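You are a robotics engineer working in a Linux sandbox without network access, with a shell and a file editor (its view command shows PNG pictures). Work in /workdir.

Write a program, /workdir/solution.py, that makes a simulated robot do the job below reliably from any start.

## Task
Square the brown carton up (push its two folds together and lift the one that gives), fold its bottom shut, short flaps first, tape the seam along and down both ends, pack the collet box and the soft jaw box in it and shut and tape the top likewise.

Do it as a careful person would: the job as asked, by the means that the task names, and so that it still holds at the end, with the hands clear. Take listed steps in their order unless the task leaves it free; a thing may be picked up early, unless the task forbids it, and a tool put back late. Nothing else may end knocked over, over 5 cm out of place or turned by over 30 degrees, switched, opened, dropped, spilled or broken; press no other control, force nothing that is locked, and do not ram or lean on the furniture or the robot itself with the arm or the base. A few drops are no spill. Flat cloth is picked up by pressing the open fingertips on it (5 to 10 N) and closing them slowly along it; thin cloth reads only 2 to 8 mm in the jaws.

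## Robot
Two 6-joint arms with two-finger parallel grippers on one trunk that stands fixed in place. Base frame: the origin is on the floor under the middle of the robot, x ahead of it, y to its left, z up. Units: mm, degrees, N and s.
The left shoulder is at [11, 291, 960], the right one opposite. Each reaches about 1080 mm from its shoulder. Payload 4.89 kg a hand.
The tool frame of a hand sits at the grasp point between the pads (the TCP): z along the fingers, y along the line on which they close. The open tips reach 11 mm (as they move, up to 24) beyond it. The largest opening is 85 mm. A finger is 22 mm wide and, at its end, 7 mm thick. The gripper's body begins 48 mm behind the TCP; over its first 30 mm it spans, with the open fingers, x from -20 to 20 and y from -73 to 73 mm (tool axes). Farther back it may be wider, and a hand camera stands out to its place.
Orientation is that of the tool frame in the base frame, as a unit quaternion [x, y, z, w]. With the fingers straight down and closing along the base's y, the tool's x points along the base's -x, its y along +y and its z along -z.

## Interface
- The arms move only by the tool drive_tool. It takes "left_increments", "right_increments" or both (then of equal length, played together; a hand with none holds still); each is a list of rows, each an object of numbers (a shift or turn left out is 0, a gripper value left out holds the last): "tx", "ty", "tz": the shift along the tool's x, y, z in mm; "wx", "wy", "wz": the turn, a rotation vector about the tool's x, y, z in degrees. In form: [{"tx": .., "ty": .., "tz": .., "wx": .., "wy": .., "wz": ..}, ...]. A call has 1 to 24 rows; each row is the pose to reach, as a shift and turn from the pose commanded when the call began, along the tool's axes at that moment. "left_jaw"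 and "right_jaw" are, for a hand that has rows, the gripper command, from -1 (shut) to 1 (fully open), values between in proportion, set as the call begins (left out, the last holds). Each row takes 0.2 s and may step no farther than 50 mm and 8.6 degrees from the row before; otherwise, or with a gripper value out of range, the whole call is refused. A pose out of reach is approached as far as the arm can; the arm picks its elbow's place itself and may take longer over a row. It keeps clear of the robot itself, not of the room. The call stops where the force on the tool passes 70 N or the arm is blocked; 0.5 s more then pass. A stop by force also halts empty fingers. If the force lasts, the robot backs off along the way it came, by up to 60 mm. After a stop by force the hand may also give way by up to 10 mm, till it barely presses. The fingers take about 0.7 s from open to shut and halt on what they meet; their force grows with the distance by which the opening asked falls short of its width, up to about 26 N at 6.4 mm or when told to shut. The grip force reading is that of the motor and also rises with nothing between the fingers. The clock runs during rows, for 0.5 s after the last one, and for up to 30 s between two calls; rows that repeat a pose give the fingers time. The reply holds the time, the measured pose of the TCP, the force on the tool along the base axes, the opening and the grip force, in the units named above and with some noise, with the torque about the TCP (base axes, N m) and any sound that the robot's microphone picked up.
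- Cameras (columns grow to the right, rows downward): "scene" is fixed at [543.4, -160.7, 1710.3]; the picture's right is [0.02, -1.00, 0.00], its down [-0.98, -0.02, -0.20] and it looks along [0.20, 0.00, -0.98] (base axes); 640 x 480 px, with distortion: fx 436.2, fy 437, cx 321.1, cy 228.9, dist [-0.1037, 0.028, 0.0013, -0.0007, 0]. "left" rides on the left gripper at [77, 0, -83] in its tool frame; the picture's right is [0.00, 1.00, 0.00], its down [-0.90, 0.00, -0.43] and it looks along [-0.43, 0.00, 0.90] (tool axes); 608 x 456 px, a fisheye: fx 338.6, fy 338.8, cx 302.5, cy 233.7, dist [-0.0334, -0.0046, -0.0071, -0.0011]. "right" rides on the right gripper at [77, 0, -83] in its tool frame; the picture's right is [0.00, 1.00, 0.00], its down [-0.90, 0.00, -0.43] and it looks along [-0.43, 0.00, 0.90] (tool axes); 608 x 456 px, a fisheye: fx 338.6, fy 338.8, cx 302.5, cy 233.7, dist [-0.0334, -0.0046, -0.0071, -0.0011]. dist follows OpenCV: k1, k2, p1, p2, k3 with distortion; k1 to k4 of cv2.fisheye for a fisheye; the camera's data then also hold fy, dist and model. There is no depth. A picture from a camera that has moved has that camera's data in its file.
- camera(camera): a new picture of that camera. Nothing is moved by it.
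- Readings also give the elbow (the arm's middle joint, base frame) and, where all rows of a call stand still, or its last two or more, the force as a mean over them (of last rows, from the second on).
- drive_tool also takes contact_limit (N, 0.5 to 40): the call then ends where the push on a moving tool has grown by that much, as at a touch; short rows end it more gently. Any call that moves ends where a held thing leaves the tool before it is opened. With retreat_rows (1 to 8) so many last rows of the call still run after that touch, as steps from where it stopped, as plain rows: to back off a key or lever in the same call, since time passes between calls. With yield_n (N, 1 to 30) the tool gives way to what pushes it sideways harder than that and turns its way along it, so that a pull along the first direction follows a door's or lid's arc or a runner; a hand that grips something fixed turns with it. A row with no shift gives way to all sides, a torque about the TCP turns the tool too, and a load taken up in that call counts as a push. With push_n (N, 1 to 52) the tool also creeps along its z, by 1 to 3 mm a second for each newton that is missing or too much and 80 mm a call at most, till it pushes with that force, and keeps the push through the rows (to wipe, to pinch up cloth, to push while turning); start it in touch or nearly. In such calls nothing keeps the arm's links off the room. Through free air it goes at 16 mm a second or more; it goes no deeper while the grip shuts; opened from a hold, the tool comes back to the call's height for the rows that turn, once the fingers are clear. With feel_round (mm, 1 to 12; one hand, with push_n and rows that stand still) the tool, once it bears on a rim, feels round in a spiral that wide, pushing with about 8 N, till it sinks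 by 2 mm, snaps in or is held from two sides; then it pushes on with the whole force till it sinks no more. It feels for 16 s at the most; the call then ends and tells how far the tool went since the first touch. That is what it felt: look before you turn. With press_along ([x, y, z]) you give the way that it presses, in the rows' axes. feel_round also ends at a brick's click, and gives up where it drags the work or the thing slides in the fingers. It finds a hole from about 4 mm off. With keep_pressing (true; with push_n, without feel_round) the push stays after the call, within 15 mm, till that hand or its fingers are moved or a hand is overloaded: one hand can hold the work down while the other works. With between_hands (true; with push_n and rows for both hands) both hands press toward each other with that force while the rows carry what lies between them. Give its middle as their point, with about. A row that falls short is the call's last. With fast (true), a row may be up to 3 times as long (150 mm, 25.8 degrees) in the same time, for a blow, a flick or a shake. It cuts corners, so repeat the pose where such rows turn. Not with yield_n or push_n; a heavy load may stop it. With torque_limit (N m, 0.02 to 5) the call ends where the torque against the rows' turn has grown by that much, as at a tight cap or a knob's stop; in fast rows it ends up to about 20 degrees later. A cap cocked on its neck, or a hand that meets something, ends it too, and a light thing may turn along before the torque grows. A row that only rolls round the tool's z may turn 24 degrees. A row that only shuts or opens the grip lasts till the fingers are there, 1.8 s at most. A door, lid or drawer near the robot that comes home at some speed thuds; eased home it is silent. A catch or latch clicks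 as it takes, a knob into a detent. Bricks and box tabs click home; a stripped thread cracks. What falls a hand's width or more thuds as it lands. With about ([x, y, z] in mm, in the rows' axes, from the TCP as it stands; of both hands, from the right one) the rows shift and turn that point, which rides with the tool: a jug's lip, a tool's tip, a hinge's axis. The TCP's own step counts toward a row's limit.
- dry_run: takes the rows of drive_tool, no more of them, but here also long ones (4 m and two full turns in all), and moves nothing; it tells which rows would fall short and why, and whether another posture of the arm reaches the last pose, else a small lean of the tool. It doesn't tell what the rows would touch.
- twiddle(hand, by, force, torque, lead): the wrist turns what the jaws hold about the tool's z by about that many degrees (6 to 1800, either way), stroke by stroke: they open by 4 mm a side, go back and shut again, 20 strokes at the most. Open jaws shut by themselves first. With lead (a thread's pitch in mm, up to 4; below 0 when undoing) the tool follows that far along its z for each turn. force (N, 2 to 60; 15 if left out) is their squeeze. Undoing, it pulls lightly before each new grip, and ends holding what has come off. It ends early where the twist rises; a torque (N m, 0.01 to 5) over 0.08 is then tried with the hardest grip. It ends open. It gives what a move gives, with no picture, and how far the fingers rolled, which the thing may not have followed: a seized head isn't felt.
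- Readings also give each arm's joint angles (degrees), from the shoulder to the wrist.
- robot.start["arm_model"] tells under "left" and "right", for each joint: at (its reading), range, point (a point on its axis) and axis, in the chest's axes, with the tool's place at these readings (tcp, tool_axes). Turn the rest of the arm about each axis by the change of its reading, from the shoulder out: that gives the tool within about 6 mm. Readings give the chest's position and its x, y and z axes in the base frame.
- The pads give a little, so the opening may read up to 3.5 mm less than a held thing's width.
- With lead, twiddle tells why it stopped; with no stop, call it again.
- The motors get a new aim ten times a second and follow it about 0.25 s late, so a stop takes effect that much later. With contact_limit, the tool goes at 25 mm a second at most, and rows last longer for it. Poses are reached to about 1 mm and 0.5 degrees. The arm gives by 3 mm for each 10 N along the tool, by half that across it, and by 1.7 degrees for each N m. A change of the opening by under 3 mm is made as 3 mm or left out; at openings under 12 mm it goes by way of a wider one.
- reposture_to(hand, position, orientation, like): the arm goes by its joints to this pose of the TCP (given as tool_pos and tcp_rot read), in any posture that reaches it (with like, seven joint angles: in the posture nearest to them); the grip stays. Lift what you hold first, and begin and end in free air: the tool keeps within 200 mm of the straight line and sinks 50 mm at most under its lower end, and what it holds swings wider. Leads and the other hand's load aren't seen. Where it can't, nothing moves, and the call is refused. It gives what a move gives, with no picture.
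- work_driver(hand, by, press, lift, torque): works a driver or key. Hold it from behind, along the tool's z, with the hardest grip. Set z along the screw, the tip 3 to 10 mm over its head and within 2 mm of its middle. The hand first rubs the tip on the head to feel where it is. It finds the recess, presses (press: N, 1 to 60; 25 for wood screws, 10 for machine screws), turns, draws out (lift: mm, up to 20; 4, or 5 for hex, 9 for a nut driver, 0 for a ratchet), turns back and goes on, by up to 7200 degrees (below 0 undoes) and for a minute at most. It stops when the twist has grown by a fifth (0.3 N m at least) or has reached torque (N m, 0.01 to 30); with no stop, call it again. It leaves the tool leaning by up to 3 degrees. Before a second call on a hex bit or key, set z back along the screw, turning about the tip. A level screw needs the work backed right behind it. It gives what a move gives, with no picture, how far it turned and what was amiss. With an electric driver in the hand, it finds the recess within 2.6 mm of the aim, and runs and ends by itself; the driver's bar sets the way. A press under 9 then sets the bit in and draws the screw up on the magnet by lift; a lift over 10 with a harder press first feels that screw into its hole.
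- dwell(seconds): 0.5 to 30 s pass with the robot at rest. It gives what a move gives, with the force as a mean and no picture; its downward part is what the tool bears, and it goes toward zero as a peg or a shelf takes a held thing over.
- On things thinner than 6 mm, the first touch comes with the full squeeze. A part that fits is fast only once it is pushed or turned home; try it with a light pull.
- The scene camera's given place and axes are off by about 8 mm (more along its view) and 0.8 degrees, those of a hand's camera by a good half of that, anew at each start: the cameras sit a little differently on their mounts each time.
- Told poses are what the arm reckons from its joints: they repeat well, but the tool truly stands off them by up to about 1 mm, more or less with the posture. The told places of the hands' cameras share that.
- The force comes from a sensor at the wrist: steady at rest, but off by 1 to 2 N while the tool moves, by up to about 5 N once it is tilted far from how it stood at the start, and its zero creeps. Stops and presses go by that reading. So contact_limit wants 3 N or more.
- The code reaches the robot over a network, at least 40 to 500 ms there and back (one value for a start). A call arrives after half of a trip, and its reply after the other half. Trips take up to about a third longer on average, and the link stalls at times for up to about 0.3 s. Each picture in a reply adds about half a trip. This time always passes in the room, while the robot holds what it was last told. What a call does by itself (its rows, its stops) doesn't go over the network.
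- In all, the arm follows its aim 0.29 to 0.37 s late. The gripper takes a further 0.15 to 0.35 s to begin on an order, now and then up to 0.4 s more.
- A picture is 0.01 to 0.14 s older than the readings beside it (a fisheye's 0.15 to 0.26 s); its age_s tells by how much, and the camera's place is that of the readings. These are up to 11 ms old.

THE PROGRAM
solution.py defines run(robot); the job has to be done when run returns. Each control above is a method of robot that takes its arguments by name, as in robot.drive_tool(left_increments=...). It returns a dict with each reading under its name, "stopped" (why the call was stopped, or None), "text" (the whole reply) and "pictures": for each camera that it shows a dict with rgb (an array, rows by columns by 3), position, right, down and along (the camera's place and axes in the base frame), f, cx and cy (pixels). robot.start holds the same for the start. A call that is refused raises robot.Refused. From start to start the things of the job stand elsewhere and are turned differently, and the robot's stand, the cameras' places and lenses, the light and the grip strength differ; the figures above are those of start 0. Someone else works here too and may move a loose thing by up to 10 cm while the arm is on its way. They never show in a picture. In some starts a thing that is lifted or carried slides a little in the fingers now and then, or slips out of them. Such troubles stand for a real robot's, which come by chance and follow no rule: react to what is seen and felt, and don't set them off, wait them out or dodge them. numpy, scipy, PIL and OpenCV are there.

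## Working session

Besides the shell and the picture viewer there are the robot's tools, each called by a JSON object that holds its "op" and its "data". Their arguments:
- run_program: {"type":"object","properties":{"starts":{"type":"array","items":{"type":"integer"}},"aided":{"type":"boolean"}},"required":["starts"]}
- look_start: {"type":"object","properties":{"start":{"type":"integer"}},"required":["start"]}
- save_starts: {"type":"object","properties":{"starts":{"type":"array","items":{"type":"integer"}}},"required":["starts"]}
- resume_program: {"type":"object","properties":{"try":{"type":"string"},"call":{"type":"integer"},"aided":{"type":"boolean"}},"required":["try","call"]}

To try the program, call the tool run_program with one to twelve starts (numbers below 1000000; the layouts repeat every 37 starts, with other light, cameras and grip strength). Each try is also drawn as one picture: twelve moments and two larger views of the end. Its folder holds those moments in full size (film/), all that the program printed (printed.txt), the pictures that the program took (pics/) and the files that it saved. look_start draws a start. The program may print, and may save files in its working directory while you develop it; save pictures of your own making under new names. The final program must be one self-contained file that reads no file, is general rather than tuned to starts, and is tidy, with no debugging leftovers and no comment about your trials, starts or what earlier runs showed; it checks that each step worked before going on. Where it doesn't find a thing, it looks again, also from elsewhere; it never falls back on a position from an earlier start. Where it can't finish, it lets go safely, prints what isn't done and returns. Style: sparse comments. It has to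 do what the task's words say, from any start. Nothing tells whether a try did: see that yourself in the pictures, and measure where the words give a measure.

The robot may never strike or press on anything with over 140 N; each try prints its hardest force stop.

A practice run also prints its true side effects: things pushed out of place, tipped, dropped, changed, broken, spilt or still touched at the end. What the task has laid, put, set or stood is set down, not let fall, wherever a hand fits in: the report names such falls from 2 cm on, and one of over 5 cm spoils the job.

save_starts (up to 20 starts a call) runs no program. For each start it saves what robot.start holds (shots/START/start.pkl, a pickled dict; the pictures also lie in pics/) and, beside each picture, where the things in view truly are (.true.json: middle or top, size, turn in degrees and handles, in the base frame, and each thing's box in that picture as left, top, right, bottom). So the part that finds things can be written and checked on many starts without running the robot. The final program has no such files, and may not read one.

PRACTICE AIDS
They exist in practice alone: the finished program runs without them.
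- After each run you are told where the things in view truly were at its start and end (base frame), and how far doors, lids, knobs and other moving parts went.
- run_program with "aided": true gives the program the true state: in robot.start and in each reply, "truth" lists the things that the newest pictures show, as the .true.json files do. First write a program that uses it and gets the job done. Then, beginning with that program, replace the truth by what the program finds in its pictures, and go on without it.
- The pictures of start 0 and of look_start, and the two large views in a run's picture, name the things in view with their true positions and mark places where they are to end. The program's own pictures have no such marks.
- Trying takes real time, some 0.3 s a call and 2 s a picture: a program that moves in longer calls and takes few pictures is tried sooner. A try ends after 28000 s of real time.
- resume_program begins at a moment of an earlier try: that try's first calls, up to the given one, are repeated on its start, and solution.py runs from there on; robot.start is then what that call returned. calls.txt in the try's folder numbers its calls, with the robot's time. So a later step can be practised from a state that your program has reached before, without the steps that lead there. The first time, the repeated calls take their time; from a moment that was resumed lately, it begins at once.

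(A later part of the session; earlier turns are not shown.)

```bash
mkdir -p /workdir/dev && cd /workdir/dev && cat > lib0.py <<'E'
import numpy as np, cv2, json, time
from scipy.spatial.transform import Rotation as Rot

def unit(v):
    v=np.asarray(v,float); return v/np.linalg.norm(v)
def rot(axis,deg): return Rot.from_rotvec(unit(axis)*np.radians(deg)).as_matrix()
def frame(z,y):
    z=unit(z); y=np.asarray(y,float); y=unit(y-z*(y@z)); return np.column_stack([np.cross(y,z),y,z])
def framex(z,x):
    z=unit(z); x=np.asarray(x,float); x=unit(x-z*(x@z)); return np.column_stack([x,np.cross(z,x),z])
UP=np.array([0,0,1.])
class Bot:
    def __init__(s,robot):
        s.r=robot; s.last=robot.start; s.cmd={}; s.n=0
        for h in ('left','right'): s.cmd[h]=s.pose(h)
    def pose(s,h):
        return np.array(s.last[h+'_tool_pos'],float),Rot.from_quat(s.last[h+'_tcp_rot']).as_matrix()
    def go(s,left=None,right=None,step=40,ang=8,jaw=None,**kw):
        tr={}
        paths={h:p for h,p in (('left',left),('right',right)) if p is not None}
        paths={h:(p if isinstance(p,list) else [p]) for h,p in paths.items()}
        n=max(len(p) for p in paths.values())
        cur=dict(s.cmd); rows={h:[] for h in paths}
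        for i in range(n):
            k=1; nx={}
            for h,p in paths.items():
                nx[h]=p[min(i,len(p)-1)]
                k=max(k,np.linalg.norm(nx[h][0]-cur[h][0])/step,np.degrees(Rot.from_matrix(cur[h][1].T@nx[h][1]).magnitude())/ang)
            k=int(np.ceil(k-1e-9))
            for h in paths:
                rv=Rot.from_matrix(cur[h][1].T@nx[h][1]).as_rotvec()
                for j in range(1,k+1):
                    rows[h].append((cur[h][0]+(nx[h][0]-cur[h][0])*j/k,cur[h][1]@Rot.from_rotvec(rv*j/k).as_matrix()))
                cur[h]=nx[h]
        N=len(next(iter(rows.values())))
        for a in range(0,N,24):
            args=dict(kw)
            for h in rows:
                p0,R0=s.cmd[h]; inc=[]
                for p,R in rows[h][a:a+24]:
                    t=R0.T@(p-p0); w=Rot.from_matrix(R0.T@R).as_rotvec(degrees=True)
                    inc.append(dict(zip(('tx','ty','tz','wx','wy','wz'),map(float,[*t,*w]))))
                args[h+'_increments']=inc
                if jaw and h in jaw: args[h+'_jaw']=jaw[h]
            s.last=s.r.drive_tool(**args); s.n+=1
            for h in rows: s.cmd[h]=rows[h][a:a+24][-1]
            if s.last['stopped']:
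                print('STOP',s.n,s.last['stopped'])
                for h in rows: s.cmd[h]=s.pose(h)
                return False
        return True
    def cam(s,c):
        s.last=s.r.camera(camera=c); s.n+=1
        return s.last['pictures'][c]
    def say(s,tag=''):
        L=s.last
        print(tag,s.n,'t',L['clock'],*[f"{h[0]}:{L[h+'_tool_pos']} e{np.round(np.array(L[h+'_tool_pos'])-s.cmd[h][0],1)} F{L[h+'_force']} w{L[h+'_width']}" for h in ('left','right')])
def campose(c,look,right):
    # tool pose that puts the hand camera at c, looking along look, picture's right along right
    look=unit(look); y=np.asarray(right,float); y=unit(y-look*(y@look)); dn=np.cross(look,y)
    a=np.radians(25.4)
    z=np.cos(a)*look-np.sin(a)*dn
    R=frame(z,y)
    return np.asarray(c,float)-R@np.array([77,0,-83.]),R
E
cat > e1.py <<'E'
def run(robot):
    b=Bot(robot)
    T={t['name']:t for t in robot.start['truth']}
    print(robot.start.keys()); print(T.keys())
    print([a for a in dir(robot) if not a.startswith('_')])
    u=unit([1,-1,0]); v=unit([1,1,0])
    lf=np.array([1003,56,873.]); g=np.array([1004,-376,769.])
    nrm=unit(-v*0.8+UP*0.6)
    b.go(left=campose(lf+nrm*300,-nrm,-u)); print(b.last['text']); print(b.last.keys()); print(b.last.get('pictures',{}).keys())
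    b.cam('left')
    for du in (-105,105):
        for dz in (60,-50):
            b.go(left=campose(lf+nrm*190+u*du+(UP*0.8+v*0.6)*dz,-nrm,-u)); b.say(); b.cam('left')
    b.go(right=campose(g+UP*260,-UP,[0,1,0])); b.say(); b.cam('right')
    b.go(right=campose(g+UP*190+v*70,-UP,[0,1,0])); b.say(); b.cam('right')
    b.go(right=campose(g+UP*190-v*70,-UP,[0,1,0])); b.say(); b.cam('right')
    d=unit(u-UP)
    b.go(right=campose(g+v*60-d*200,d,v)); b.say(); b.cam('right')
    b.cam('scene')
    print(b.last['truth'])
E
cat lib0.py e1.py > ../solution.py
```

```text
(no output)
```

{"op": "run_program", "data": {"starts": [20], "aided": true}}

```text
start 20: the program ran to its end; ended at 22 s after 19 calls; force stops 0; side effects: none; picture: runs/004_start20/film.png
truly, at the start (base frame, mm): brown carton middle [718.0, -131.0, 742.0], turned -45.0 degrees; collet box middle [503.0, 51.0, 758.0], turned 139.0 degrees; brown carton inside top [686.0, -162.0, 813.0], turned -45.0 degrees; soft jaw box middle [669.0, 106.0, 760.0], turned 47.0 degrees; brown carton back bottom flap middle [756.0, -291.0, 751.0], turned to 0.0 degrees (shut 90.0, open 0.0); brown carton front bottom flap middle [657.0, -192.0, 742.0], turned to 0.0 degrees (shut 90.0, open 0.0); brown carton back wall middle [817.0, -230.0, 751.0], turned to 178.0 degrees (shut 90.0, open 0.0); brown carton left bottom flap middle [638.0, -168.0, 748.0], turned to 0.0 degrees (shut 90.0, open 0.0); brown carton left wall middle [696.0, -110.0, 748.0], turned to 2.0 degrees (shut 90.0, open 0.0); brown carton back top flap middle [878.0, -169.0, 751.0], turned to 0.0 degrees (shut 90.0, open 0.0); brown carton left top flap middle [755.0, -51.0, 748.0], turned to 0.0 degrees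 (shut 90.0, open 0.0); red tape gun middle [1004.0, -376.0, 769.0], turned 55.0 degrees; leaflet middle [1003.0, 56.0, 873.0], turned -45.0 degrees
truly, at the end (base frame, mm): collet box middle [503.0, 51.0, 758.0], turned 139.0 degrees; brown carton inside top [686.0, -162.0, 813.0], turned -45.0 degrees; soft jaw box middle [669.0, 106.0, 760.0], turned 47.0 degrees; leaflet middle [1003.0, 56.0, 873.0], turned -45.0 degrees; brown carton front top flap middle [779.0, -70.0, 742.0], turned to 0.0 degrees (shut 90.0, open 0.0); brown carton left top flap middle [755.0, -51.0, 748.0], turned to 0.0 degrees (shut 90.0, open 0.0); brown carton back top flap middle [878.0, -169.0, 751.0], turned to 0.0 degrees (shut 90.0, open 0.0); brown carton back bottom flap middle [756.0, -291.0, 751.0], turned to 0.0 degrees (shut 90.0, open 0.0); brown carton back wall middle [817.0, -230.0, 751.0], turned to 178.0 degrees (shut 90.0, open 0.0); brown carton left wall middle [696.0, -110.0, 748.0], turned to 2.0 degrees (shut 90.0, open 0.0); red tape gun middle [1004.0, -376.0, 769.0], turned 55.0 degrees; brown carton front bottom flap middle [657.0, -192.0, 742.0], turned to 0.0 degrees (shut 90.0, open 0.0); brown carton left bottom flap middle [638.0, -168.0, 748.0], turned to 0.0 degrees (shut 90.0, open 0.0)
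truly, parts that move: brown carton back bottom flap turns from 90 (shut) to 0 (open) degrees: 0 at the start, 0 to 0 on the way, 0 at the end; brown carton front bottom flap turns from 90 (shut) to 0 (open) degrees: 0 at the start, 0 to 0 on the way, 0 at the end; brown carton back wall turns from 90 (shut) to 0 (open) degrees: 178 at the start, 178 to 178 on the way, 178 at the end; brown carton left bottom flap turns from 90 (shut) to 0 (open) degrees: 0 at the start, 0 to 0 on the way, 0 at the end; brown carton left wall turns from 90 (shut) to 0 (open) degrees: 2 at the start, 2 to 2 on the way, 2 at the end; brown carton back top flap turns from 90 (shut) to 0 (open) degrees: 0 at the start, 0 to 0 on the way, 0 at the end; brown carton left top flap turns from 90 (shut) to 0 (open) degrees: 0 at the start, 0 to 0 on the way, 0 at the end; brown carton front top flap turns from 90 (shut) to 0 (open) degrees: 0 at the start, 0 to 0 on the way, 0 at the end
-49.   108.4] F[0.1, -2.3, -0.1] w85.3
[{'name': 'collet box', 'centre': [503.0, 51.0, 758.0], 'size': [105.0, 48.0, 36.0], 'yaw': 139.0, 'tilt': 0, 'foot_top_z': [740.0, 776.0]}, {'name': 'brown carton inside', 'top': [686.0, -162.0, 813.0], 'size': [188.0, 128.0], 'yaw': -45.0}, {'name': 'soft jaw box', 'centre': [669.0, 106.0, 760.0], 'size': [90.0, 55.0, 40.0], 'yaw': 47.0, 'tilt': 0, 'foot_top_z': [740.0, 780.0]}, {'name': 'leaflet', 'centre': [1003.0, 56.0, 873.0], 'size': [420.0, 193.0, 265.0], 'yaw': -45.0, 'tilt': 0, 'foot_top_z': [740.0, 1005.0]}, {'name': 'brown carton front top flap', 'centre': [779.0, -70.0, 742.0], 'handles': [[798.0, -50.0, 742.0]], 'moves': 'turns', 'axis': [0.71, -0.71, 0.0], 'pivot': [754.0, -95.0, 742.0], 'now': 0.0, 'shut_open': [90.0, 0.0]}, {'name': 'brown carton left top flap',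 'centre': [755.0, -51.0, 748.0], 'handles': [[774.0, -32.0, 748.0]], 'moves': 'turns', 'axis': [-0.71, 0.71, -0.03], 'pivot': [729.0, -76.0, 748.0], 'now': 0.0, 'shut_open': [90.0, 0.0]}, {'name': 'brown carton back top flap', 'centre': [878.0, -169.0, 751.0], 'handles': [[897.0, -149.0, 751.0]], 'moves': 'turns', 'axis': [-0.71, 0.71, 0.0], 'pivot': [852.0, -194.0, 751.0], 'now': 0.0, 'shut_open': [90.0, 0.0]}, {'name': 'brown carton back bottom flap', 'centre': [756.0, -291.0, 751.0], 'handles': [[759.0, -333.0, 751.0]], 'moves': 'turns', 'axis': [0.71, -0.71, 0.0], 'pivot': [781.0, -266.0, 751.0], 'now': 0.0, 'shut_open': [90.0, 0.0]}, {'name': 'brown carton back wall', 'centre': [817.0, -230.0, 751.0], 'moves': 'turns', 'axis': [-0.71, -0.71, 0.0], 'pivot': [887.0, -300.0, 749.0], 'now': 178.0, 'shut_open': [90.0, 0.0]}, {'name': 'brown carton left wall', 'centre': [696.0, -110.0, 748.0], 'moves': 'turns', 'axis': [-0.71, -0.71, 0.0], 'pivot': [746.0, -159.0, 749.0], 'now': 2.0, 'shut_open': [90.0, 0.0]}, {'name': 'red tape gun', 'centre': [1004.0, -376.0, 769.0], 'size': [307.0, 125.0, 58.0], 'yaw': 55.0, 'tilt': 0, 'foot_top_z': [740.0, 798.0], 'handles': [[965.0, -463.0, 769.0]]}, {'name': 'brown carton front bottom flap', 'centre': [657.0, -192.0, 742.0], 'handles': [[615.0, -188.0, 742.0]], 'moves': 'turns', 'axis': [-0.71, 0.71, 0.0], 'pivot': [682.0, -167.0, 742.0], 'now': 0.0, 'shut_open': [90.0, 0.0]}, {'name': 'brown carton left bottom flap', 'centre': [638.0, -168.0, 748.0], 'handles': [[635.0, -203.0, 749.0]], 'moves': 'turns', 'axis': [0.71, -0.71, 0.03], 'pivot': [663.0, -143.0, 748.0], 'now': 0.0, 'shut_open': [90.0, 0.0]}]
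```

```bash
cd /workdir/runs/004_start20; ls . pics film; cat calls.txt; cut -c1-600 printed.txt | head -60
```

```text
.:
calls.txt
film
film.png
pics
printed.txt
solution.py

film:
00_0s.png
01_0s.png
02_5s.png
03_5s.png
04_11s.png
05_11s.png
06_18s.png
07_18s.png
08_22s.png
09_22s.png
10_22s.png
11_22s.png

pics:
000_left.json
000_left.png
000_right.json
000_right.png
000_scene.json
000_scene.png
002_left.json
002_left.png
005_left.json
005_left.png
007_left.json
007_left.png
009_left.json
009_left.png
012_left.json
012_left.png
014_right.json
014_right.png
016_right.json
016_right.png
019_right.json
019_right.png
021_right.json
021_right.png
022_scene.json
022_scene.png
1 2.8 s drive_tool
2 3.1 s camera
3 5.1 s drive_tool
4 5.4 s camera
5 7.0 s drive_tool
6 7.3 s camera
7 9.3 s drive_tool
8 9.6 s camera
9 11.4 s drive_tool
10 11.7 s camera
11 14.4 s drive_tool
12 14.7 s camera
13 16.0 s drive_tool
14 16.2 s camera
15 18.2 s drive_tool
16 18.5 s camera
17 21.2 s drive_tool
18 21.5 s camera
19 22.0 s camera
dict_keys(['stopped', 'text', 'clock', 'left_tool_pos', 'left_tcp_rot', 'left_force', 'left_wrist_torque', 'left_width', 'left_gripper_force', 'left_joint angles', 'left_elbow', 'right_tool_pos', 'right_tcp_rot', 'right_force', 'right_wrist_torque', 'right_width', 'right_gripper_force', 'right_joint angles', 'right_elbow', 'chest position', 'chest axes', 'truth', 'pictures', 'arm_model'])
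dict_keys(['brown carton', 'collet box', 'brown carton inside', 'soft jaw box', 'brown carton back bottom flap', 'brown carton front bottom flap', 'brown carton back wall', 'brown carton left bottom flap', 'brown carton left wall', 'brown carton back top flap', 'brown carton left top flap', 'red tape gun', 'leaflet'])
['Refused', 'start']
clock: 2.8
left_tool_pos: [874.3, 2.3, 1015.5]
left_tcp_rot: [-0.324, 0.922, 0.08, 0.196]
left_force: [-1.2, 0.8, 0.0]
left_wrist_torque: [-0.08, -0.14, -0.07]
left_width: 85.3
left_gripper_force: 0.1
left_joint angles: [24.5, 70.8, 0.0, 1.7, 82.9, 112.2, 61.1]
left_elbow: [422.0, 246.9, 1100.0]
left hand out of reach, approached as far as the arm can: row 9 (row 9: joint 3 at its end (1 is at the shoulder); short by 14.0 mm and 2.0 degrees)
right_tool_pos: [674.5, -382.0, 1050.4]
right_tcp_rot: [0.0, 1.0, 0.0, 0.0]
right_force: [0.4, -0.8, -1.3]
right_wrist_torque: [0.13, 0.06, 0.01]
right_width: 85.3
right_gripper_force: 0.0
right_joint angles: [-9.0, 15.9, 0.0, 85.3, 101.2, 90.0, -9.0]
right_elbow: [176.1, -430.9, 1369.0]
left joints allow a turn about the tool's z of: [230.0, -110.0]
chest position: [-0.0, 0.2, 960.2]
chest axes: [[1.0, -0.0001, -0.0001], [0.0001, 1.0, 0.0], [0.0001, 0.0, 1.0]]
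dict_keys(['stopped', 'text', 'clock', 'left_tool_pos', 'left_tcp_rot', 'left_force', 'left_wrist_torque', 'left_width', 'left_gripper_force', 'left_joint angles', 'left_elbow', 'left hand out of reach, approached as far as the arm can', 'right_tool_pos', 'right_tcp_rot', 'right_force', 'right_wrist_torque', 'right_width', 'right_gripper_force', 'right_joint angles', 'right_elbow', "left joints allow a turn about the tool's z of", 'chest position', 'chest axes', 'truth', 'pictures'])
dict_keys([])
 3 t 5.1 l:[902.9, 162.1, 992.0] e[-19.3  38.4  -5.4] F[-0.3, -0.1, -0.3] w85.3 r:[674.7, -381.9, 1050.4] e[ 0.1 -0.1  0. ] F[0.6, -0.9, -1.0] w85.3
 5 t 7.0 l:[846.5, 118.0, 909.5] e[-29.1  40.9   0.1] F[-1.4, 0.7, 0.0] w85.3 r:[674.6, -381.7, 1050.5] e[0.  0.1 0.1] F[-0.3, -0.1, -0.8] w85.3
 7 t 9.3 l:[933.4, 62.8, 945.7] e[-137.3   87.6  -51.7] F[-0.5, 0.4, -0.4] w85.3 r:[674.7, -381.9, 1050.5] e[ 0.1 -0.1  0.1] F[-0.1, -0.5, -0.7] w85.3
 9 t 11.4 l:[877.1, 19.5, 862.0] e[-147.    90.9  -47.4] F[-1.0, 0.5, -0.9] w85.3 r:[674.4, -381.9, 1050.5] e[-0.2 -0.1  0.1] F[-0.1, -1.2, -0.3] w85.3
 11 t 14.4 l:[877.1, 19.3, 862.3] e[-147.    90.7  -47.1] F[-1.2, 0.4, -0.3] w85.3 r:[876.8, -377.8, 978.5] e[-161.2   -1.8   57.5] F[0.5, -0.5, -0.6] w85.3
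 13 t 16.0 l:[877.1, 19.3, 862.2] e[-147.    90.7  -47.2] F[-0.6, 0.3, 0.0] w85.3 r:[878.4, -375.3, 973.4] e[-209.1  -48.8  122.4] F[0.3, -1.3, -0.6] w85.3
 15 t 18.2 l:[877.0, 19.3, 862.0] e[-147.1   90.7  -47.4] F[-0.3, 0.4, 0.2] w85.3 r:[780.9, -474.8, 953.8] e[-207.6  -49.3  102.8] F[0.4, -0.2, -0.5] w85.3
 17 t 21.2 l:[877.0, 19.4, 861.6] e[-147.1   90.8  -47.8] F[-0.7, 0.4, -1.0] w85.3 r:[808.2, -353.6, 966.5] e[-209.2  -49.   108.4] F[0.1, -2.3, -0.1] w85.3
[{'name': 'collet box', 'centre': [503.0, 51.0, 758.0], 'size': [105.0, 48.0, 36.0], 'yaw': 139.0, 'tilt': 0, 'foot_top_z': [740.0, 776.0]}, {'name': 'brown carton inside', 'top': [686.0, -162.0, 813.0], 'size': [188.0, 128.0], 'yaw': -45.0}, {'name': 'soft jaw box', 'centre': [669.0, 106.0, 760.0], 'size': [90.0, 55.0, 40.0], 'yaw': 47.0, 'tilt': 0, 'foot_top_z': [740.0, 780.0]}, {'name': 'leaflet', 'centre': [1003.0, 56.0, 873.0], 'size': [420.0, 193.0, 265.0], 'yaw': -45.0, 'tilt': 0, 'foot_top_z': [740.0, 1005.0]}, {'name': 'brown carton front top flap', 'centre': [779.0, -70.0, 742.0], 'h
```

View /workdir/runs/004_start20/film.png

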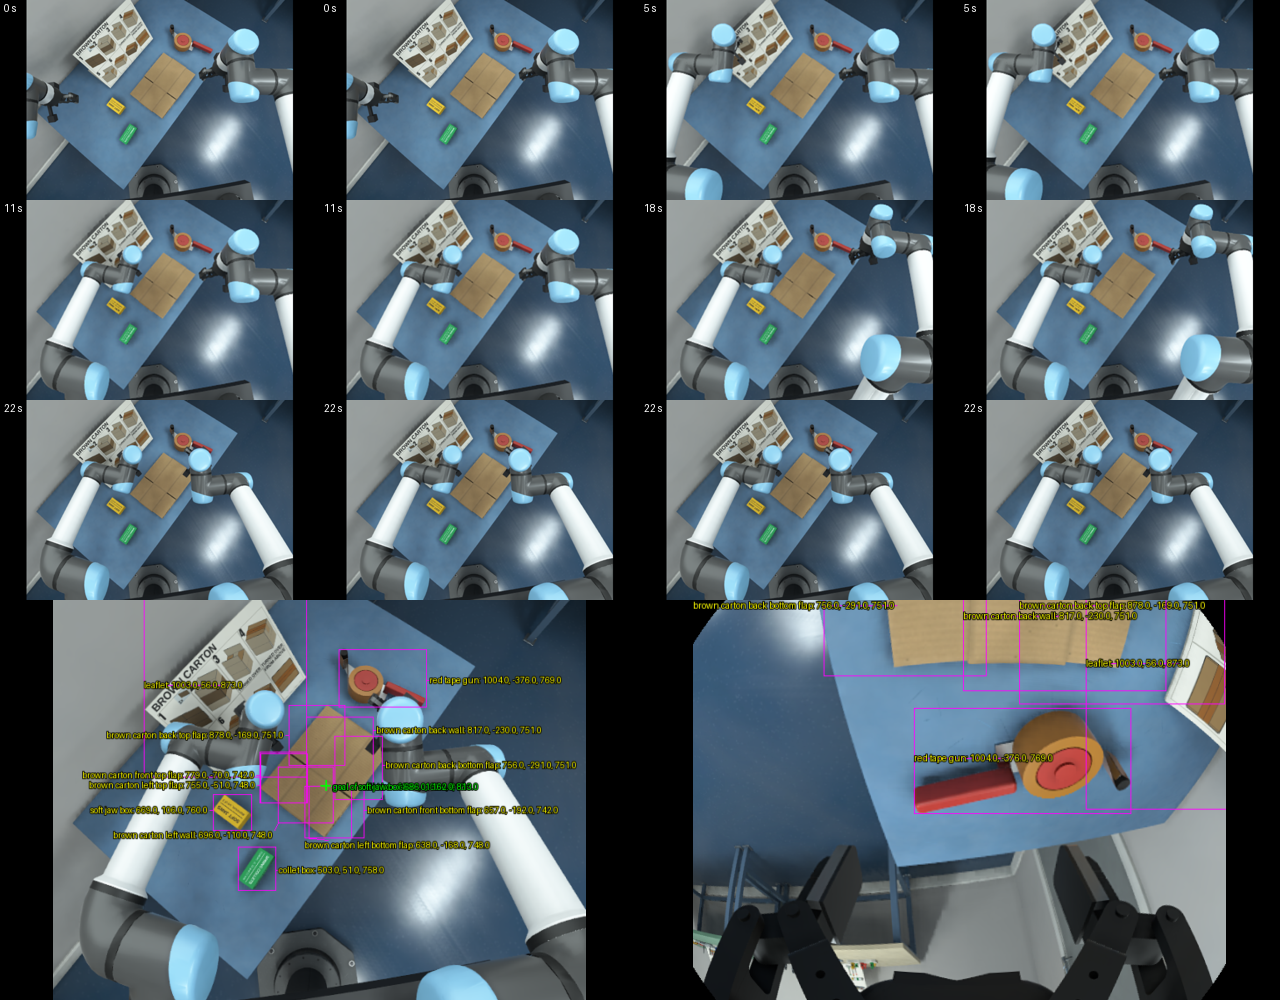

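```bash
cd /workdir/runs/004_start20/pics; python3 -c "
import cv2,numpy as np
a=[cv2.rotate(cv2.imread(f),cv2.ROTATE_180) for f in ['002_left.png','005_left.png','007_left.png','009_left.png']]
cv2.imwrite('/workdir/tmp/a.png',cv2.resize(np.vstack([np.hstack(a[:2]),np.hstack(a[2:])]),None,fx=1.5,fy=1.5,interpolation=cv2.INTER_CUBIC))
a=[cv2.imread(f) for f in ['014_right.png','016_right.png','019_right.png','021_right.png']]
cv2.imwrite('/workdir/tmp/b.png',cv2.resize(np.vstack([np.hstack(a[:2]),np.hstack(a[2:])]),None,fx=1.5,fy=1.5,interpolation=cv2.INTER_CUBIC))
"
```

```text
(no output)
```

View /workdir/tmp/a.png

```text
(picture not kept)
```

View /workdir/tmp/b.png

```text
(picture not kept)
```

```bash
cd /workdir; cat > tmp/c.py <<'E'
import pickle,numpy as np,cv2
ims=[]
for s in [2,3,9,12,17,18,25,31,35,27,33,21]:
    d=pickle.load(open(f'shots/{s}/start.pkl','rb'))
    im=d['pictures']['scene']['rgb'][:,:,::-1].copy()
    hsv=cv2.cvtColor(im,cv2.COLOR_BGR2HSV)
    m=(((hsv[...,0]<6)|(hsv[...,0]>172))&(hsv[...,1]>120)&(hsv[...,2]>60)).astype(np.uint8)
    n,l,st,c=cv2.connectedComponentsWithStats(m)
    o=np.argsort(-st[1:,4])[:2]+1
    k=min(o,key=lambda k:abs(st[k,2]-st[k,3])+ (0 if st[k,4]>0.6*st[k,2]*st[k,3] else 100))
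    x,y=c[k].astype(int)
    P=cv2.copyMakeBorder(im,100,100,100,100,0)
    ims.append(cv2.resize(P[y+100-95:y+100+55,x+100-70:x+100+80],None,fx=3,fy=3,interpolation=cv2.INTER_CUBIC))
cv2.imwrite('tmp/a.png',np.vstack([np.hstack(ims[i*4:i*4+4]) for i in range(3)]))
for s in [0,5,20]:
    d=pickle.load(open(f'shots/{s}/start.pkl','rb'))
    print(d['arm_model'],d['chest position'])
E
python3 tmp/c.py
```

```text
{'left': {'at': [20.71, 15.98, 0.0, 96.94, 112.89, 90.0, 20.71], 'range': [[-170.0, 170.0], [-95.0, 112.0], [0.0, 0.0], [2.0, 164.0], [-66.0, 273.0], [-170.0, 170.0], [-175.0, 175.0]], 'point': [[60.0, 420.0, 0.0], [11.2, 290.9, 0.0], [11.2, 290.9, 0.0], [167.0, 372.1, 408.6], [504.7, 244.4, 255.9], [459.8, 125.6, 255.9], [553.2, 90.2, 155.8]], 'axis': [[0.0, 0.0, -1.0], [0.3537, 0.9354, 0.0], [0.0, 0.0, 0.0], [0.3537, 0.9354, 0.0], [-0.3537, -0.9354, 0.0], [0.9354, -0.3537, -0.0006], [0.0006, -0.0002, 1.0]], 'slides': [False, False, False, False, False, False, False], 'tcp': [553.2, 90.3, 13.8], 'tool_axes': [[-1.0, 0.0, 0.0006], [0.0, 1.0, 0.0002], [-0.0006, 0.0002, -1.0]]}, 'right': {'at': [-12.2, 9.49, 0.0, 100.71, 110.23, 89.99, -12.23], 'range': [[-170.0, 170.0], [-95.0, 112.0], [0.0, 0.0], [2.0, 164.0], [-66.0, 273.0], [-170.0, 170.0], [-175.0, 175.0]], 'point': [[60.0, -420.0, 0.0], [89.2, -285.1, 0.0], [89.2, -285.1, 0.0], [129.9, -428.0, 419.2], [489.5, -505.7, 283.8], [516.4, -381.6, 283.8], [614.2, -402.7, 183.9]], 'axis': [[0.0, 0.0, 1.0], [0.2113, 0.9774, 0.0], [0.0, 0.0, 0.0], [0.2113, 0.9774, 0.0], [-0.2113, -0.9774, 0.0], [-0.9774, 0.2113, -0.0005], [0.0005, 0.0, -1.0]], 'slides': [False, False, False, False, False, False, False], 'tcp': [614.2, -402.7, 41.8], 'tool_axes': [[-1.0, -0.0005, -0.0005], [-0.0005, 1.0, 0.0], [0.0005, 0.0, -1.0]]}} [-0.0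, 0.1, 960.0]
{'left': {'at': [18.59, 24.5, 0.0, 78.38, 102.98, 89.89, 18.57], 'range': [[-170.0, 170.0], [-95.0, 112.0], [0.0, 0.0], [2.0, 164.0], [-66.0, 273.0], [-170.0, 170.0], [-175.0, 175.0]], 'point': [[60.0, 420.0, 0.0], [16.0, 289.2, 0.0], [16.0, 289.2, 0.0], [224.8, 357.2, 386.7], [587.0, 235.3, 299.3], [546.5, 115.0, 299.3], [641.4, 82.8, 199.5]], 'axis': [[0.0, 0.0, -1.0], [0.3188, 0.9478, 0.0], [0.0, 0.0, 0.0], [0.3188, 0.9478, 0.0], [-0.3188, -0.9478, 0.0], [0.9478, -0.3188, 0.0017], [-0.001, 0.0024, 1.0]], 'slides': [False, False, False, False, False, False, False], 'tcp': [641.6, 82.5, 57.5], 'tool_axes': [[-1.0, 0.0004, -0.001], [0.0004, 1.0, -0.0024], [0.001, -0.0024, -1.0]]}, 'right': {'at': [-7.12, -6.24, 0.0, 105.02, 98.78, 89.98, -7.13], 'range': [[-170.0, 170.0], [-95.0, 112.0], [0.0, 0.0], [2.0, 164.0], [-66.0, 273.0], [-170.0, 170.0], [-175.0, 175.0]], 'point': [[60.0, -420.0, 0.0], [77.1, -283.1, 0.0], [77.1, -283.1, 0.0], [15.1, -407.3, 422.5], [399.5, -455.3, 362.6], [415.2, -329.3, 362.6], [514.4, -341.7, 262.6]], 'axis': [[0.0, 0.0, 1.0], [0.1239, 0.9923, 0.0], [0.0, 0.0, 0.0], [0.1239, 0.9923, 0.0], [-0.1239, -0.9923, 0.0], [-0.9923, 0.1239, 0.0001], [0.0, 0.0004, -1.0]], 'slides': [False, False, False, False, False, False, False], 'tcp': [514.4, -341.6, 120.6], 'tool_axes': [[-1.0, -0.0002, 0.0], [-0.0002, 1.0, 0.0004], [0.0, 0.0004, -1.0]]}} [0.1, -0.1, 959.8]
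{'left': {'at': [2.13, 17.07, 0.0, 88.07, 105.18, 89.99, 2.13], 'range': [[-170.0, 170.0], [-95.0, 112.0], [0.0, 0.0], [2.0, 164.0], [-66.0, 273.0], [-170.0, 170.0], [-175.0, 175.0]], 'point': [[60.0, 420.0, 0.0], [54.9, 282.1, 0.0], [54.9, 282.1, 0.0], [184.4, 408.4, 406.3], [562.6, 394.3, 303.9], [557.9, 267.4, 303.9], [657.9, 263.7, 204.0]], 'axis': [[0.0, 0.0, -1.0], [0.0371, 0.9993, 0.0], [0.0, 0.0, 0.0], [0.0371, 0.9993, 0.0], [-0.0371, -0.9993, 0.0], [0.9993, -0.0371, 0.0008], [-0.0007, 0.0002, 1.0]], 'slides': [False, False, False, False, False, False, False], 'tcp': [658.0, 263.7, 61.9], 'tool_axes': [[-1.0, -0.0001, -0.0007], [-0.0001, 1.0, -0.0002], [0.0007, -0.0002, -1.0]]}, 'right': {'at': [-8.99, 15.91, 0.0, 85.32, 101.23, 89.99, -8.99], 'range': [[-170.0, 170.0], [-95.0, 112.0], [0.0, 0.0], [2.0, 164.0], [-66.0, 273.0], [-170.0, 170.0], [-175.0, 175.0]], 'point': [[60.0, -420.0, 0.0], [81.6, -283.7, 0.0], [81.6, -283.7, 0.0], [176.1, -431.3, 408.7], [555.9, -491.4, 332.4], [575.8, -366.0, 332.4], [674.6, -381.6, 232.5]], 'axis': [[0.0, 0.0, 1.0], [0.1563, 0.9877, 0.0], [0.0, 0.0, 0.0], [0.1563, 0.9877, 0.0], [-0.1563, -0.9877, 0.0], [-0.9877, 0.1563, -0.0002], [0.0002, 0.0001, -1.0]], 'slides': [False, False, False, False, False, False, False], 'tcp': [674.6, -381.6, 90.4], 'tool_axes': [[-1.0, 0.0, -0.0002], [0.0, 1.0, 0.0001], [0.0002, 0.0001, -1.0]]}} [-0.1, 0.2, 960.2]
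```

View /workdir/tmp/a.png

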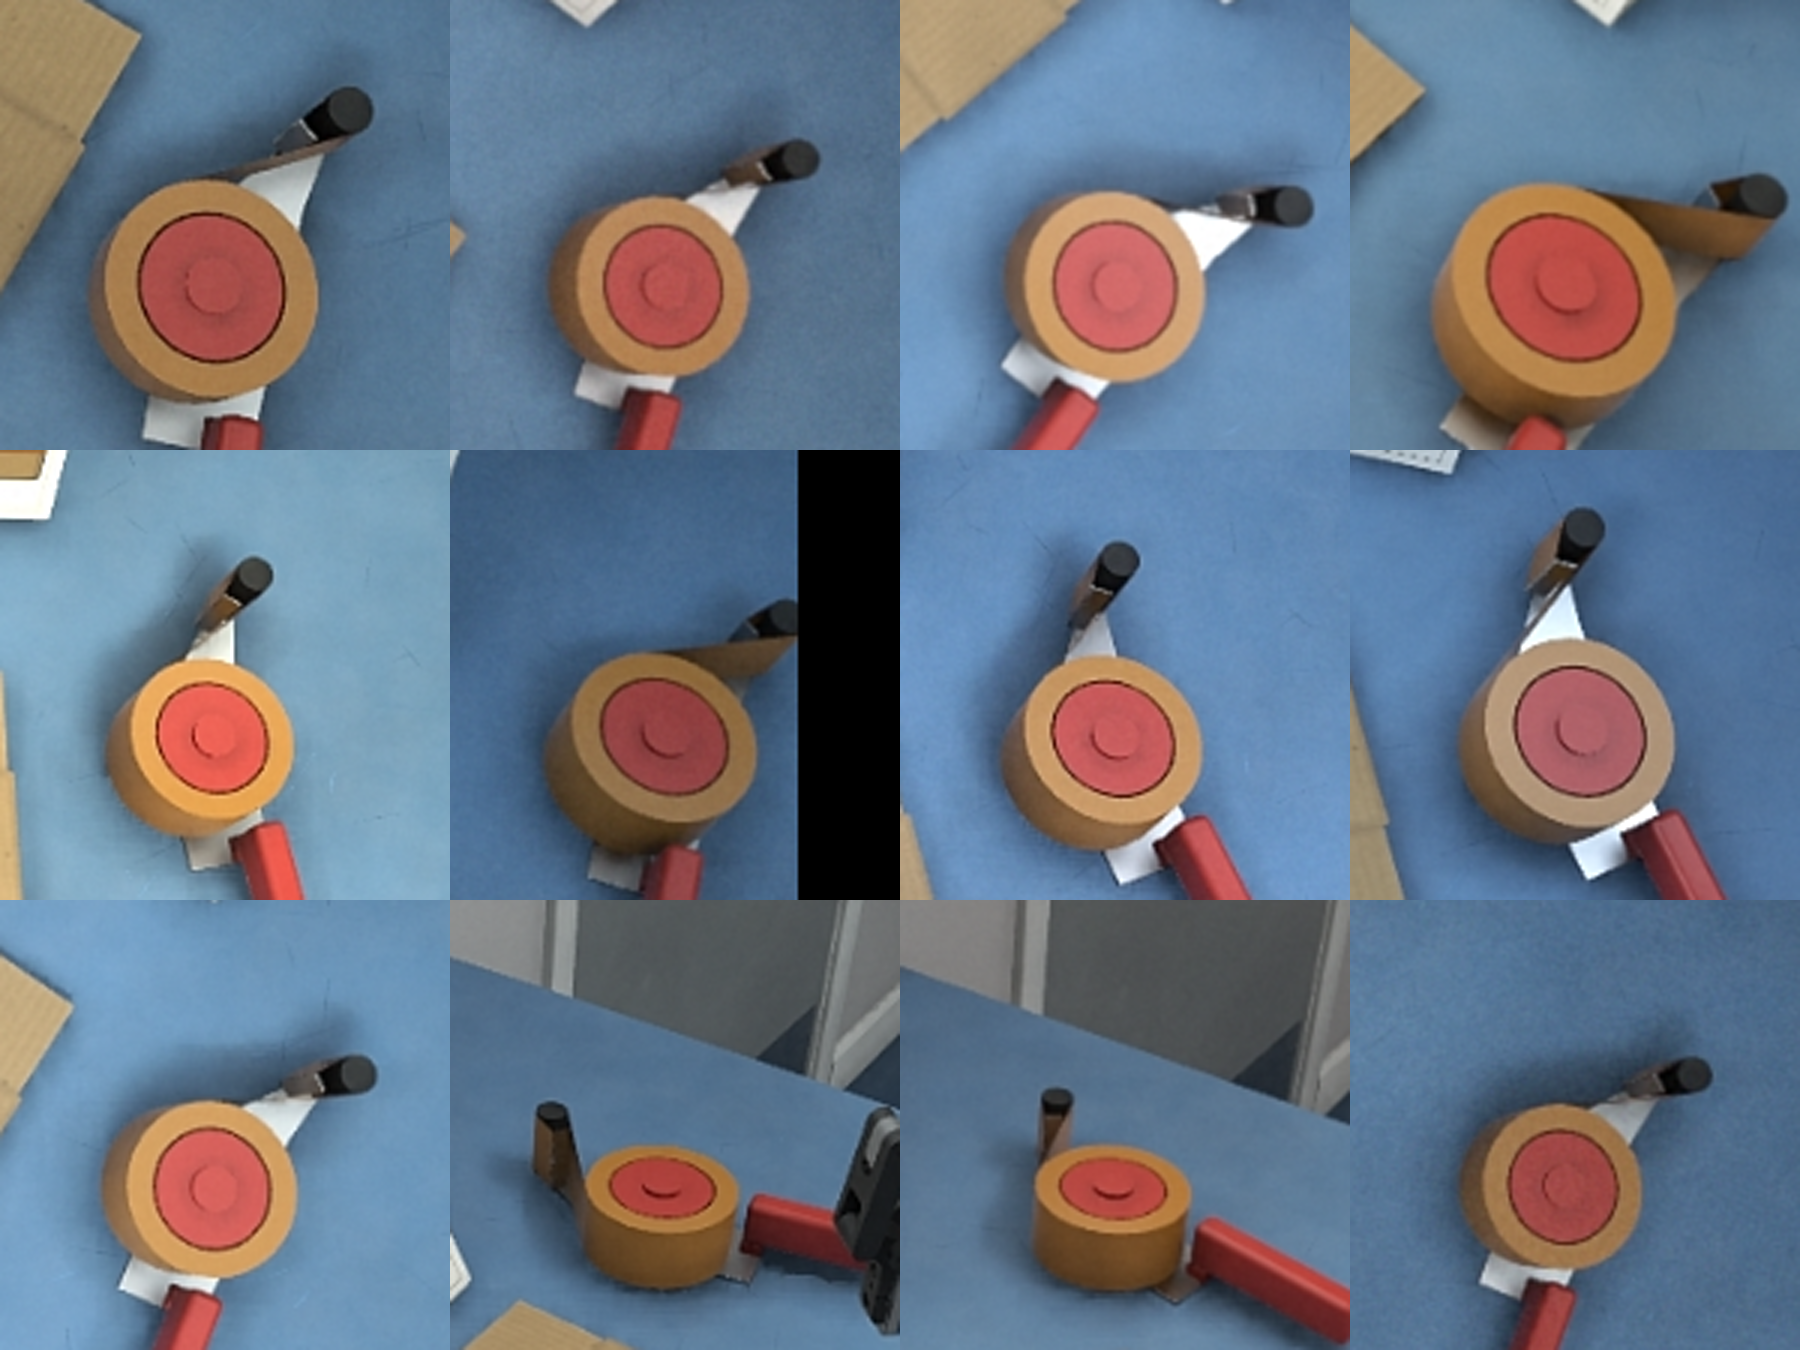

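```bash
cd /workdir/dev && cat > kin.py <<'E'
MIRROR=np.diag([1.,-1.,1.])
SHOULDER=np.array([60.,-420.,960.])
def ik(hand,p,R,flip=1):
    """joint angles (6) and chain points, or None. flip: sign of the wrist bend"""
    if hand=='left': p=MIRROR@p; R=MIRROR@R@MIRROR
    z=R[:,2]; W=p-242*z-SHOULDER
    d=np.hypot(W[0],W[1])
    if d<140: return None
    q1=np.arctan2(W[1],W[0])-np.arcsin(134/d)
    er=np.array([np.cos(q1),np.sin(q1),0]); et=np.array([-er[1],er[0],0])
    a=np.cross(z,et); sn=np.linalg.norm(a)
    if sn<1e-6: return None
    a=a/sn*flip
    q5=np.arctan2(sn*flip,z@et)
    w1=W-100*a
    r,h=w1@er,w1[2]; D=np.hypot(r,h)
    c=(D*D-425**2-392**2)/(2*425*392)
    q3=np.arccos(np.clip(c,-1,1))
    q2=np.arctan2(r,h)-np.arctan2(392*np.sin(q3),425+392*np.cos(q3))
    q4=q2+q3+np.pi/2-np.arctan2(a@er,a[2])
    q4=(q4+np.radians(76.5))%(2*np.pi)-np.radians(76.5)
    x0=-a; y0=np.cross(z,x0)
    q6=np.arctan2(R[:,0]@y0,R[:,0]@x0)
    q=np.degrees([q1,q2,q3,q4,q5,q6])
    el=er*425*np.sin(q2)+UP*425*np.cos(q2)
    pts=np.array([138*et,el+138*et,el+7*et,w1-127*et,w1,W,W+100*z,W+242*z])+SHOULDER
    if hand=='left': pts=pts@MIRROR
    return q,D,pts
E
cat > t.py <<'E'
exec(open('lib0.py').read()); exec(open('kin.py').read())
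for h,p,q,j in [('left',[874.3, 2.3, 1015.5],[-0.324, 0.922, 0.08, 0.196],[24.5, 70.8, 0.0, 1.7, 82.9, 112.2, 61.1]),('right',[674.5, -382.0, 1050.4],[0,1,0,0],[-9.0, 15.9, 0.0, 85.3, 101.2, 90.0, -9.0])]:
    r=ik(h,np.array(p),Rot.from_quat(q).as_matrix()); print(r[0].round(1),r[1],j)
E
python3 t.py
```

```text
[ 24.5  70.8   1.6  82.9 112.2  61.2] 816.9204313965197 [24.5, 70.8, 0.0, 1.7, 82.9, 112.2, 61.1]
[ -9.   15.9  85.3 101.2  90.   -9. ] 601.1697827750887 [-9.0, 15.9, 0.0, 85.3, 101.2, 90.0, -9.0]
```

```bash
cd /workdir/dev && cat > cam.py <<'E'
def project(c,P):
    P=np.asarray(P,float)-np.asarray(c['position'])
    x,y,z=P@np.asarray(c['right']),P@np.asarray(c['down']),P@np.asarray(c['along'])
    k=c['dist']
    if c['model']=='fisheye':
        r=np.hypot(x,y)+1e-9; t=np.arctan2(r,z); t2=np.minimum(t,1.35)**2
        s=t*(1+t2*(k[0]+t2*(k[1]+t2*(k[2]+t2*k[3]))))/r
        x,y=x*s,y*s
    else:
        z=np.maximum(z,1e-3); x,y=x/z,y/z; r2=np.minimum(x*x+y*y,2.5)
        s=1+r2*(k[0]+r2*(k[1]+r2*k[4]))
        x,y=x*s+2*k[2]*x*y+k[3]*(r2+2*x*x),y*s+k[2]*(r2+2*y*y)+2*k[3]*x*y
    return np.stack([c['f']*x+c['cx'],c['fy']*y+c['cy']],-1)
def rays(c,uv):
    uv=np.asarray(uv,float).reshape(-1,1,2)
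    K=np.array([[c['f'],0,c['cx']],[0,c['fy'],c['cy']],[0,0,1.]]); k=np.asarray(c['dist'],float)
    n=(cv2.fisheye.undistortPoints(uv,K,k) if c['model']=='fisheye' else cv2.undistortPoints(uv,K,k)).reshape(-1,2)
    d=n[:,:1]*np.asarray(c['right'])+n[:,1:]*np.asarray(c['down'])+np.asarray(c['along'])
    return d/np.linalg.norm(d,axis=1,keepdims=True)
def on_level(c,uv,z):
    d=rays(c,uv); p=np.asarray(c['position'])
    return p+d*((z-p[2])/d[:,2])[:,None]
def ortho(c,o,ex,ey,w,h,res=1.):
    a,b=np.meshgrid((np.arange(int(w/res))*res-w/2),(np.arange(int(h/res))*res-h/2))
    uv=project(c,np.asarray(o)+a[...,None]*np.asarray(ex)+b[...,None]*np.asarray(ey)).astype(np.float32)
    return cv2.remap(c['rgb'],uv[...,0],uv[...,1],cv2.INTER_CUBIC)
E
cat > tools.py <<'E'
import pickle,glob,os,sys
for f in ('lib0.py','kin.py','cam.py'): exec(open('/workdir/dev/'+f).read())
np.set_printoptions(precision=1,suppress=True,linewidth=200)
def load(path):
    c=json.load(open(path.replace('.png','.json'))); c['rgb']=cv2.imread(path)[:,:,::-1].copy(); return c
def grid(im,w,h,res,step=20):
    im=im.copy(); ov=im.copy()
    for a in range(-int(w/2//step)*step,int(w/2)+1,step):
        x=int(round((a+w/2)/res)); cv2.line(ov,(x,0),(x,im.shape[0]),(255,255,0) if a else (255,0,0),1); cv2.putText(im,str(a),(x+1,10),0,.35,(255,255,255))
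    for a in range(-int(h/2//step)*step,int(h/2)+1,step):
        y=int(round((a+h/2)/res)); cv2.line(ov,(0,y),(im.shape[1],y),(255,255,0) if a else (255,0,0),1); cv2.putText(im,str(a),(0,y-1),0,.35,(255,255,255))
    return cv2.addWeighted(im,.75,ov,.25,0)
def save(im,n='a'): cv2.imwrite(f'/workdir/tmp/{n}.png',im[:,:,::-1])
E
cat > t.py <<'E'
exec(open('tools.py').read())
ex=np.array([np.cos(np.radians(55)),np.sin(np.radians(55)),0]); ey=np.cross(ex,UP)
ims=[]
for f,z in (('014_right',786),('021_right',786),('021_right',796)):
    c=load(f'../runs/004_start20/pics/{f}.png')
    ims.append(grid(ortho(c,[1004,-376,z],ex,ey,360,160,.3),360,160,.3))
save(np.vstack(ims))
E
python3 t.py
```

```text
(no output)
```

View /workdir/tmp/a.png

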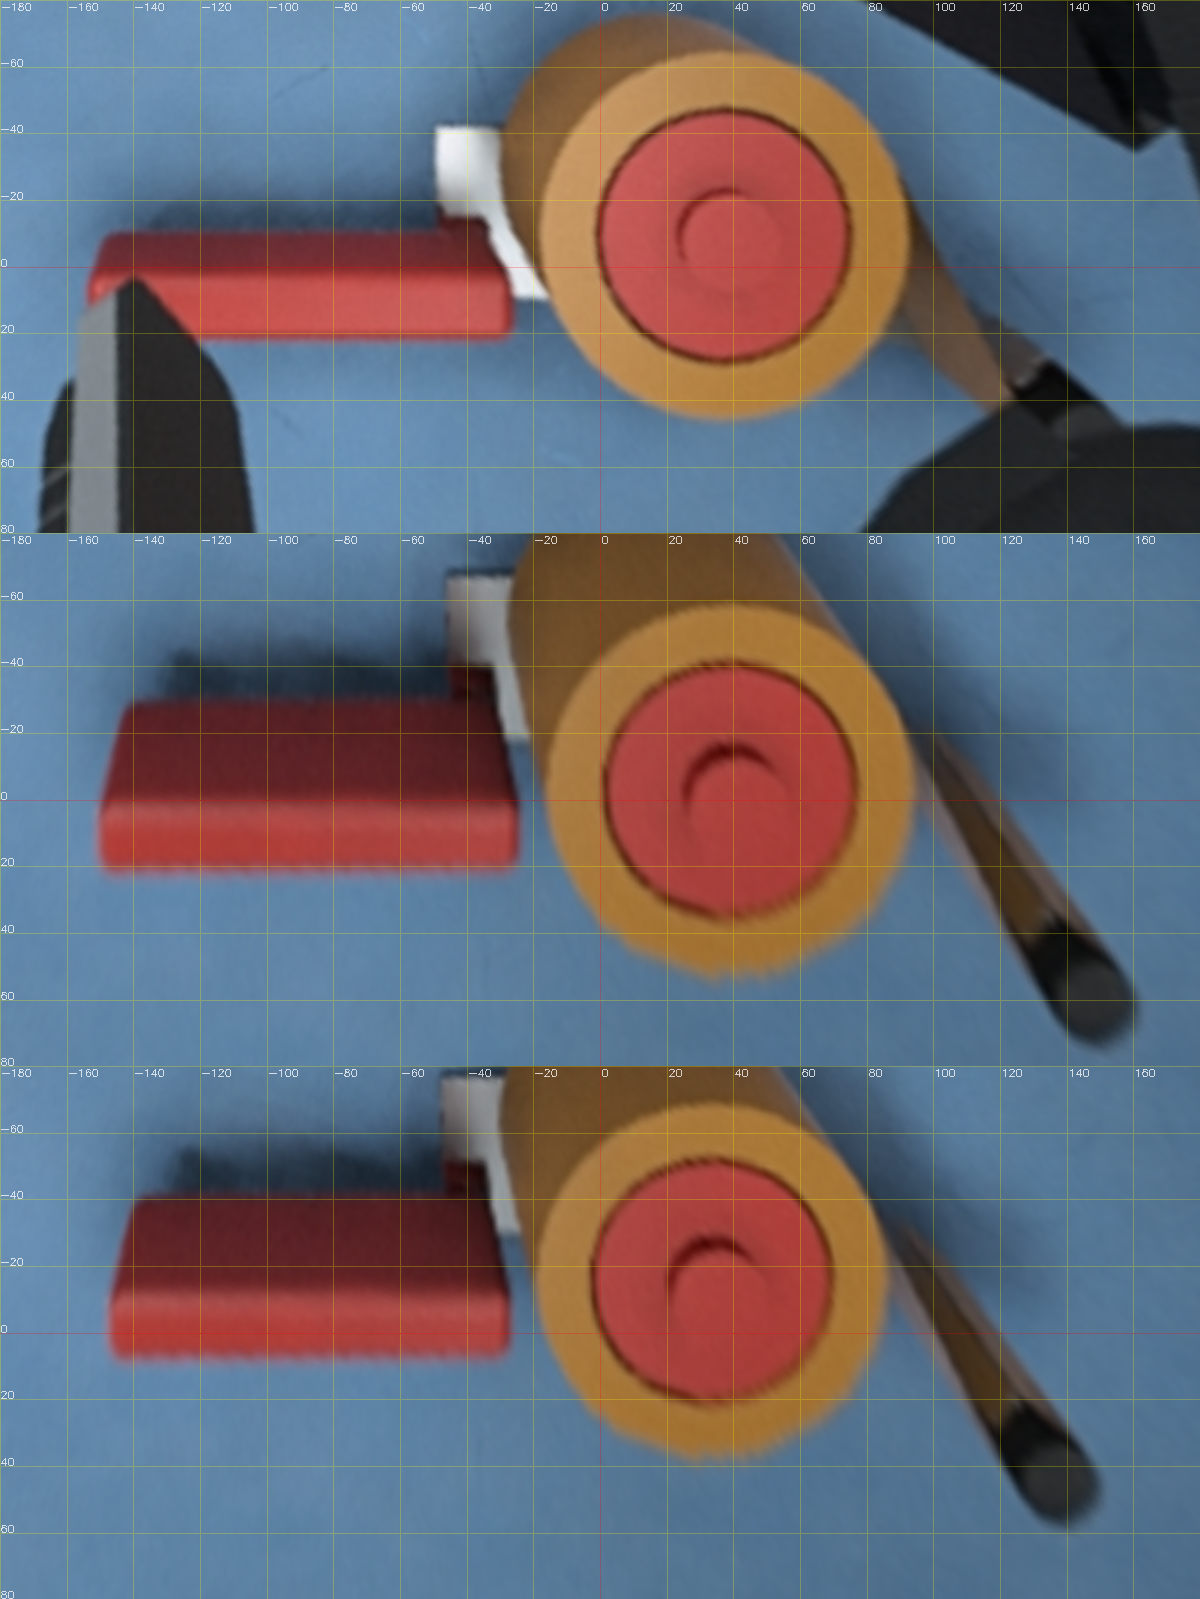

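```bash
cd /workdir/dev && cat > mk.sh <<'E'
#!/bin/bash
cd /workdir/dev; cat lib0.py kin.py cam.py "$@" > ../solution.py; python3 -c "import ast;ast.parse(open('/workdir/solution.py').read())"
E
chmod +x mk.sh; cat > e2.py <<'E'
def run(robot):
    b=Bot(robot)
    T={t['name']:t for t in robot.start['truth']}
    u=unit([1,-1,0]); v=unit([1,1,0])
    g=T['red tape gun']; a=np.radians(g['yaw']); ex=np.array([np.cos(a),np.sin(a),0]); ey=np.cross(ex,UP)
    gp=np.array(g['centre'])+ex*-50+ey*18; gp[2]=767
    R=framex(-UP,-ex)
    print(ik('right',gp,R)[:2])
    b.go(right=[(gp+UP*90-[20,0,0],R),(gp+UP*50,R)],jaw={'right':0.4}); b.say(); b.cam('right')
    b.go(right=(gp,R),step=10); b.say()
    b.go(right=[(gp,R)]*3,jaw={'right':-1}); b.say(); print(b.last['text']); b.cam('right')
    b.go(right=(gp+UP*40,R),step=10); b.say(); print(b.last['text']);b.cam('right')
    p=np.array([750,-300,1000.])
    b.go(right=(p,R),step=25); b.say()
    R2=framex(v,-(u*.7-UP*.7))
    p=np.array([620,-150,1050.])
    print(ik('right',p,R2)[:2])
    b.go(right=(p,R2),step=25); b.say(); print(b.last['text']); b.cam('right'); b.cam('scene')
    nose=p+R2@np.array([-192,0,0])+np.cross(R2[:,0],R2[:,2])*0
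    gx=-R2[:,0]; gy=np.cross(R2[:,2],gx)
    nose=p+gx*192+gy*34
    print('nose',nose)
E
./mk.sh e2.py
```

```text
(no output)
```

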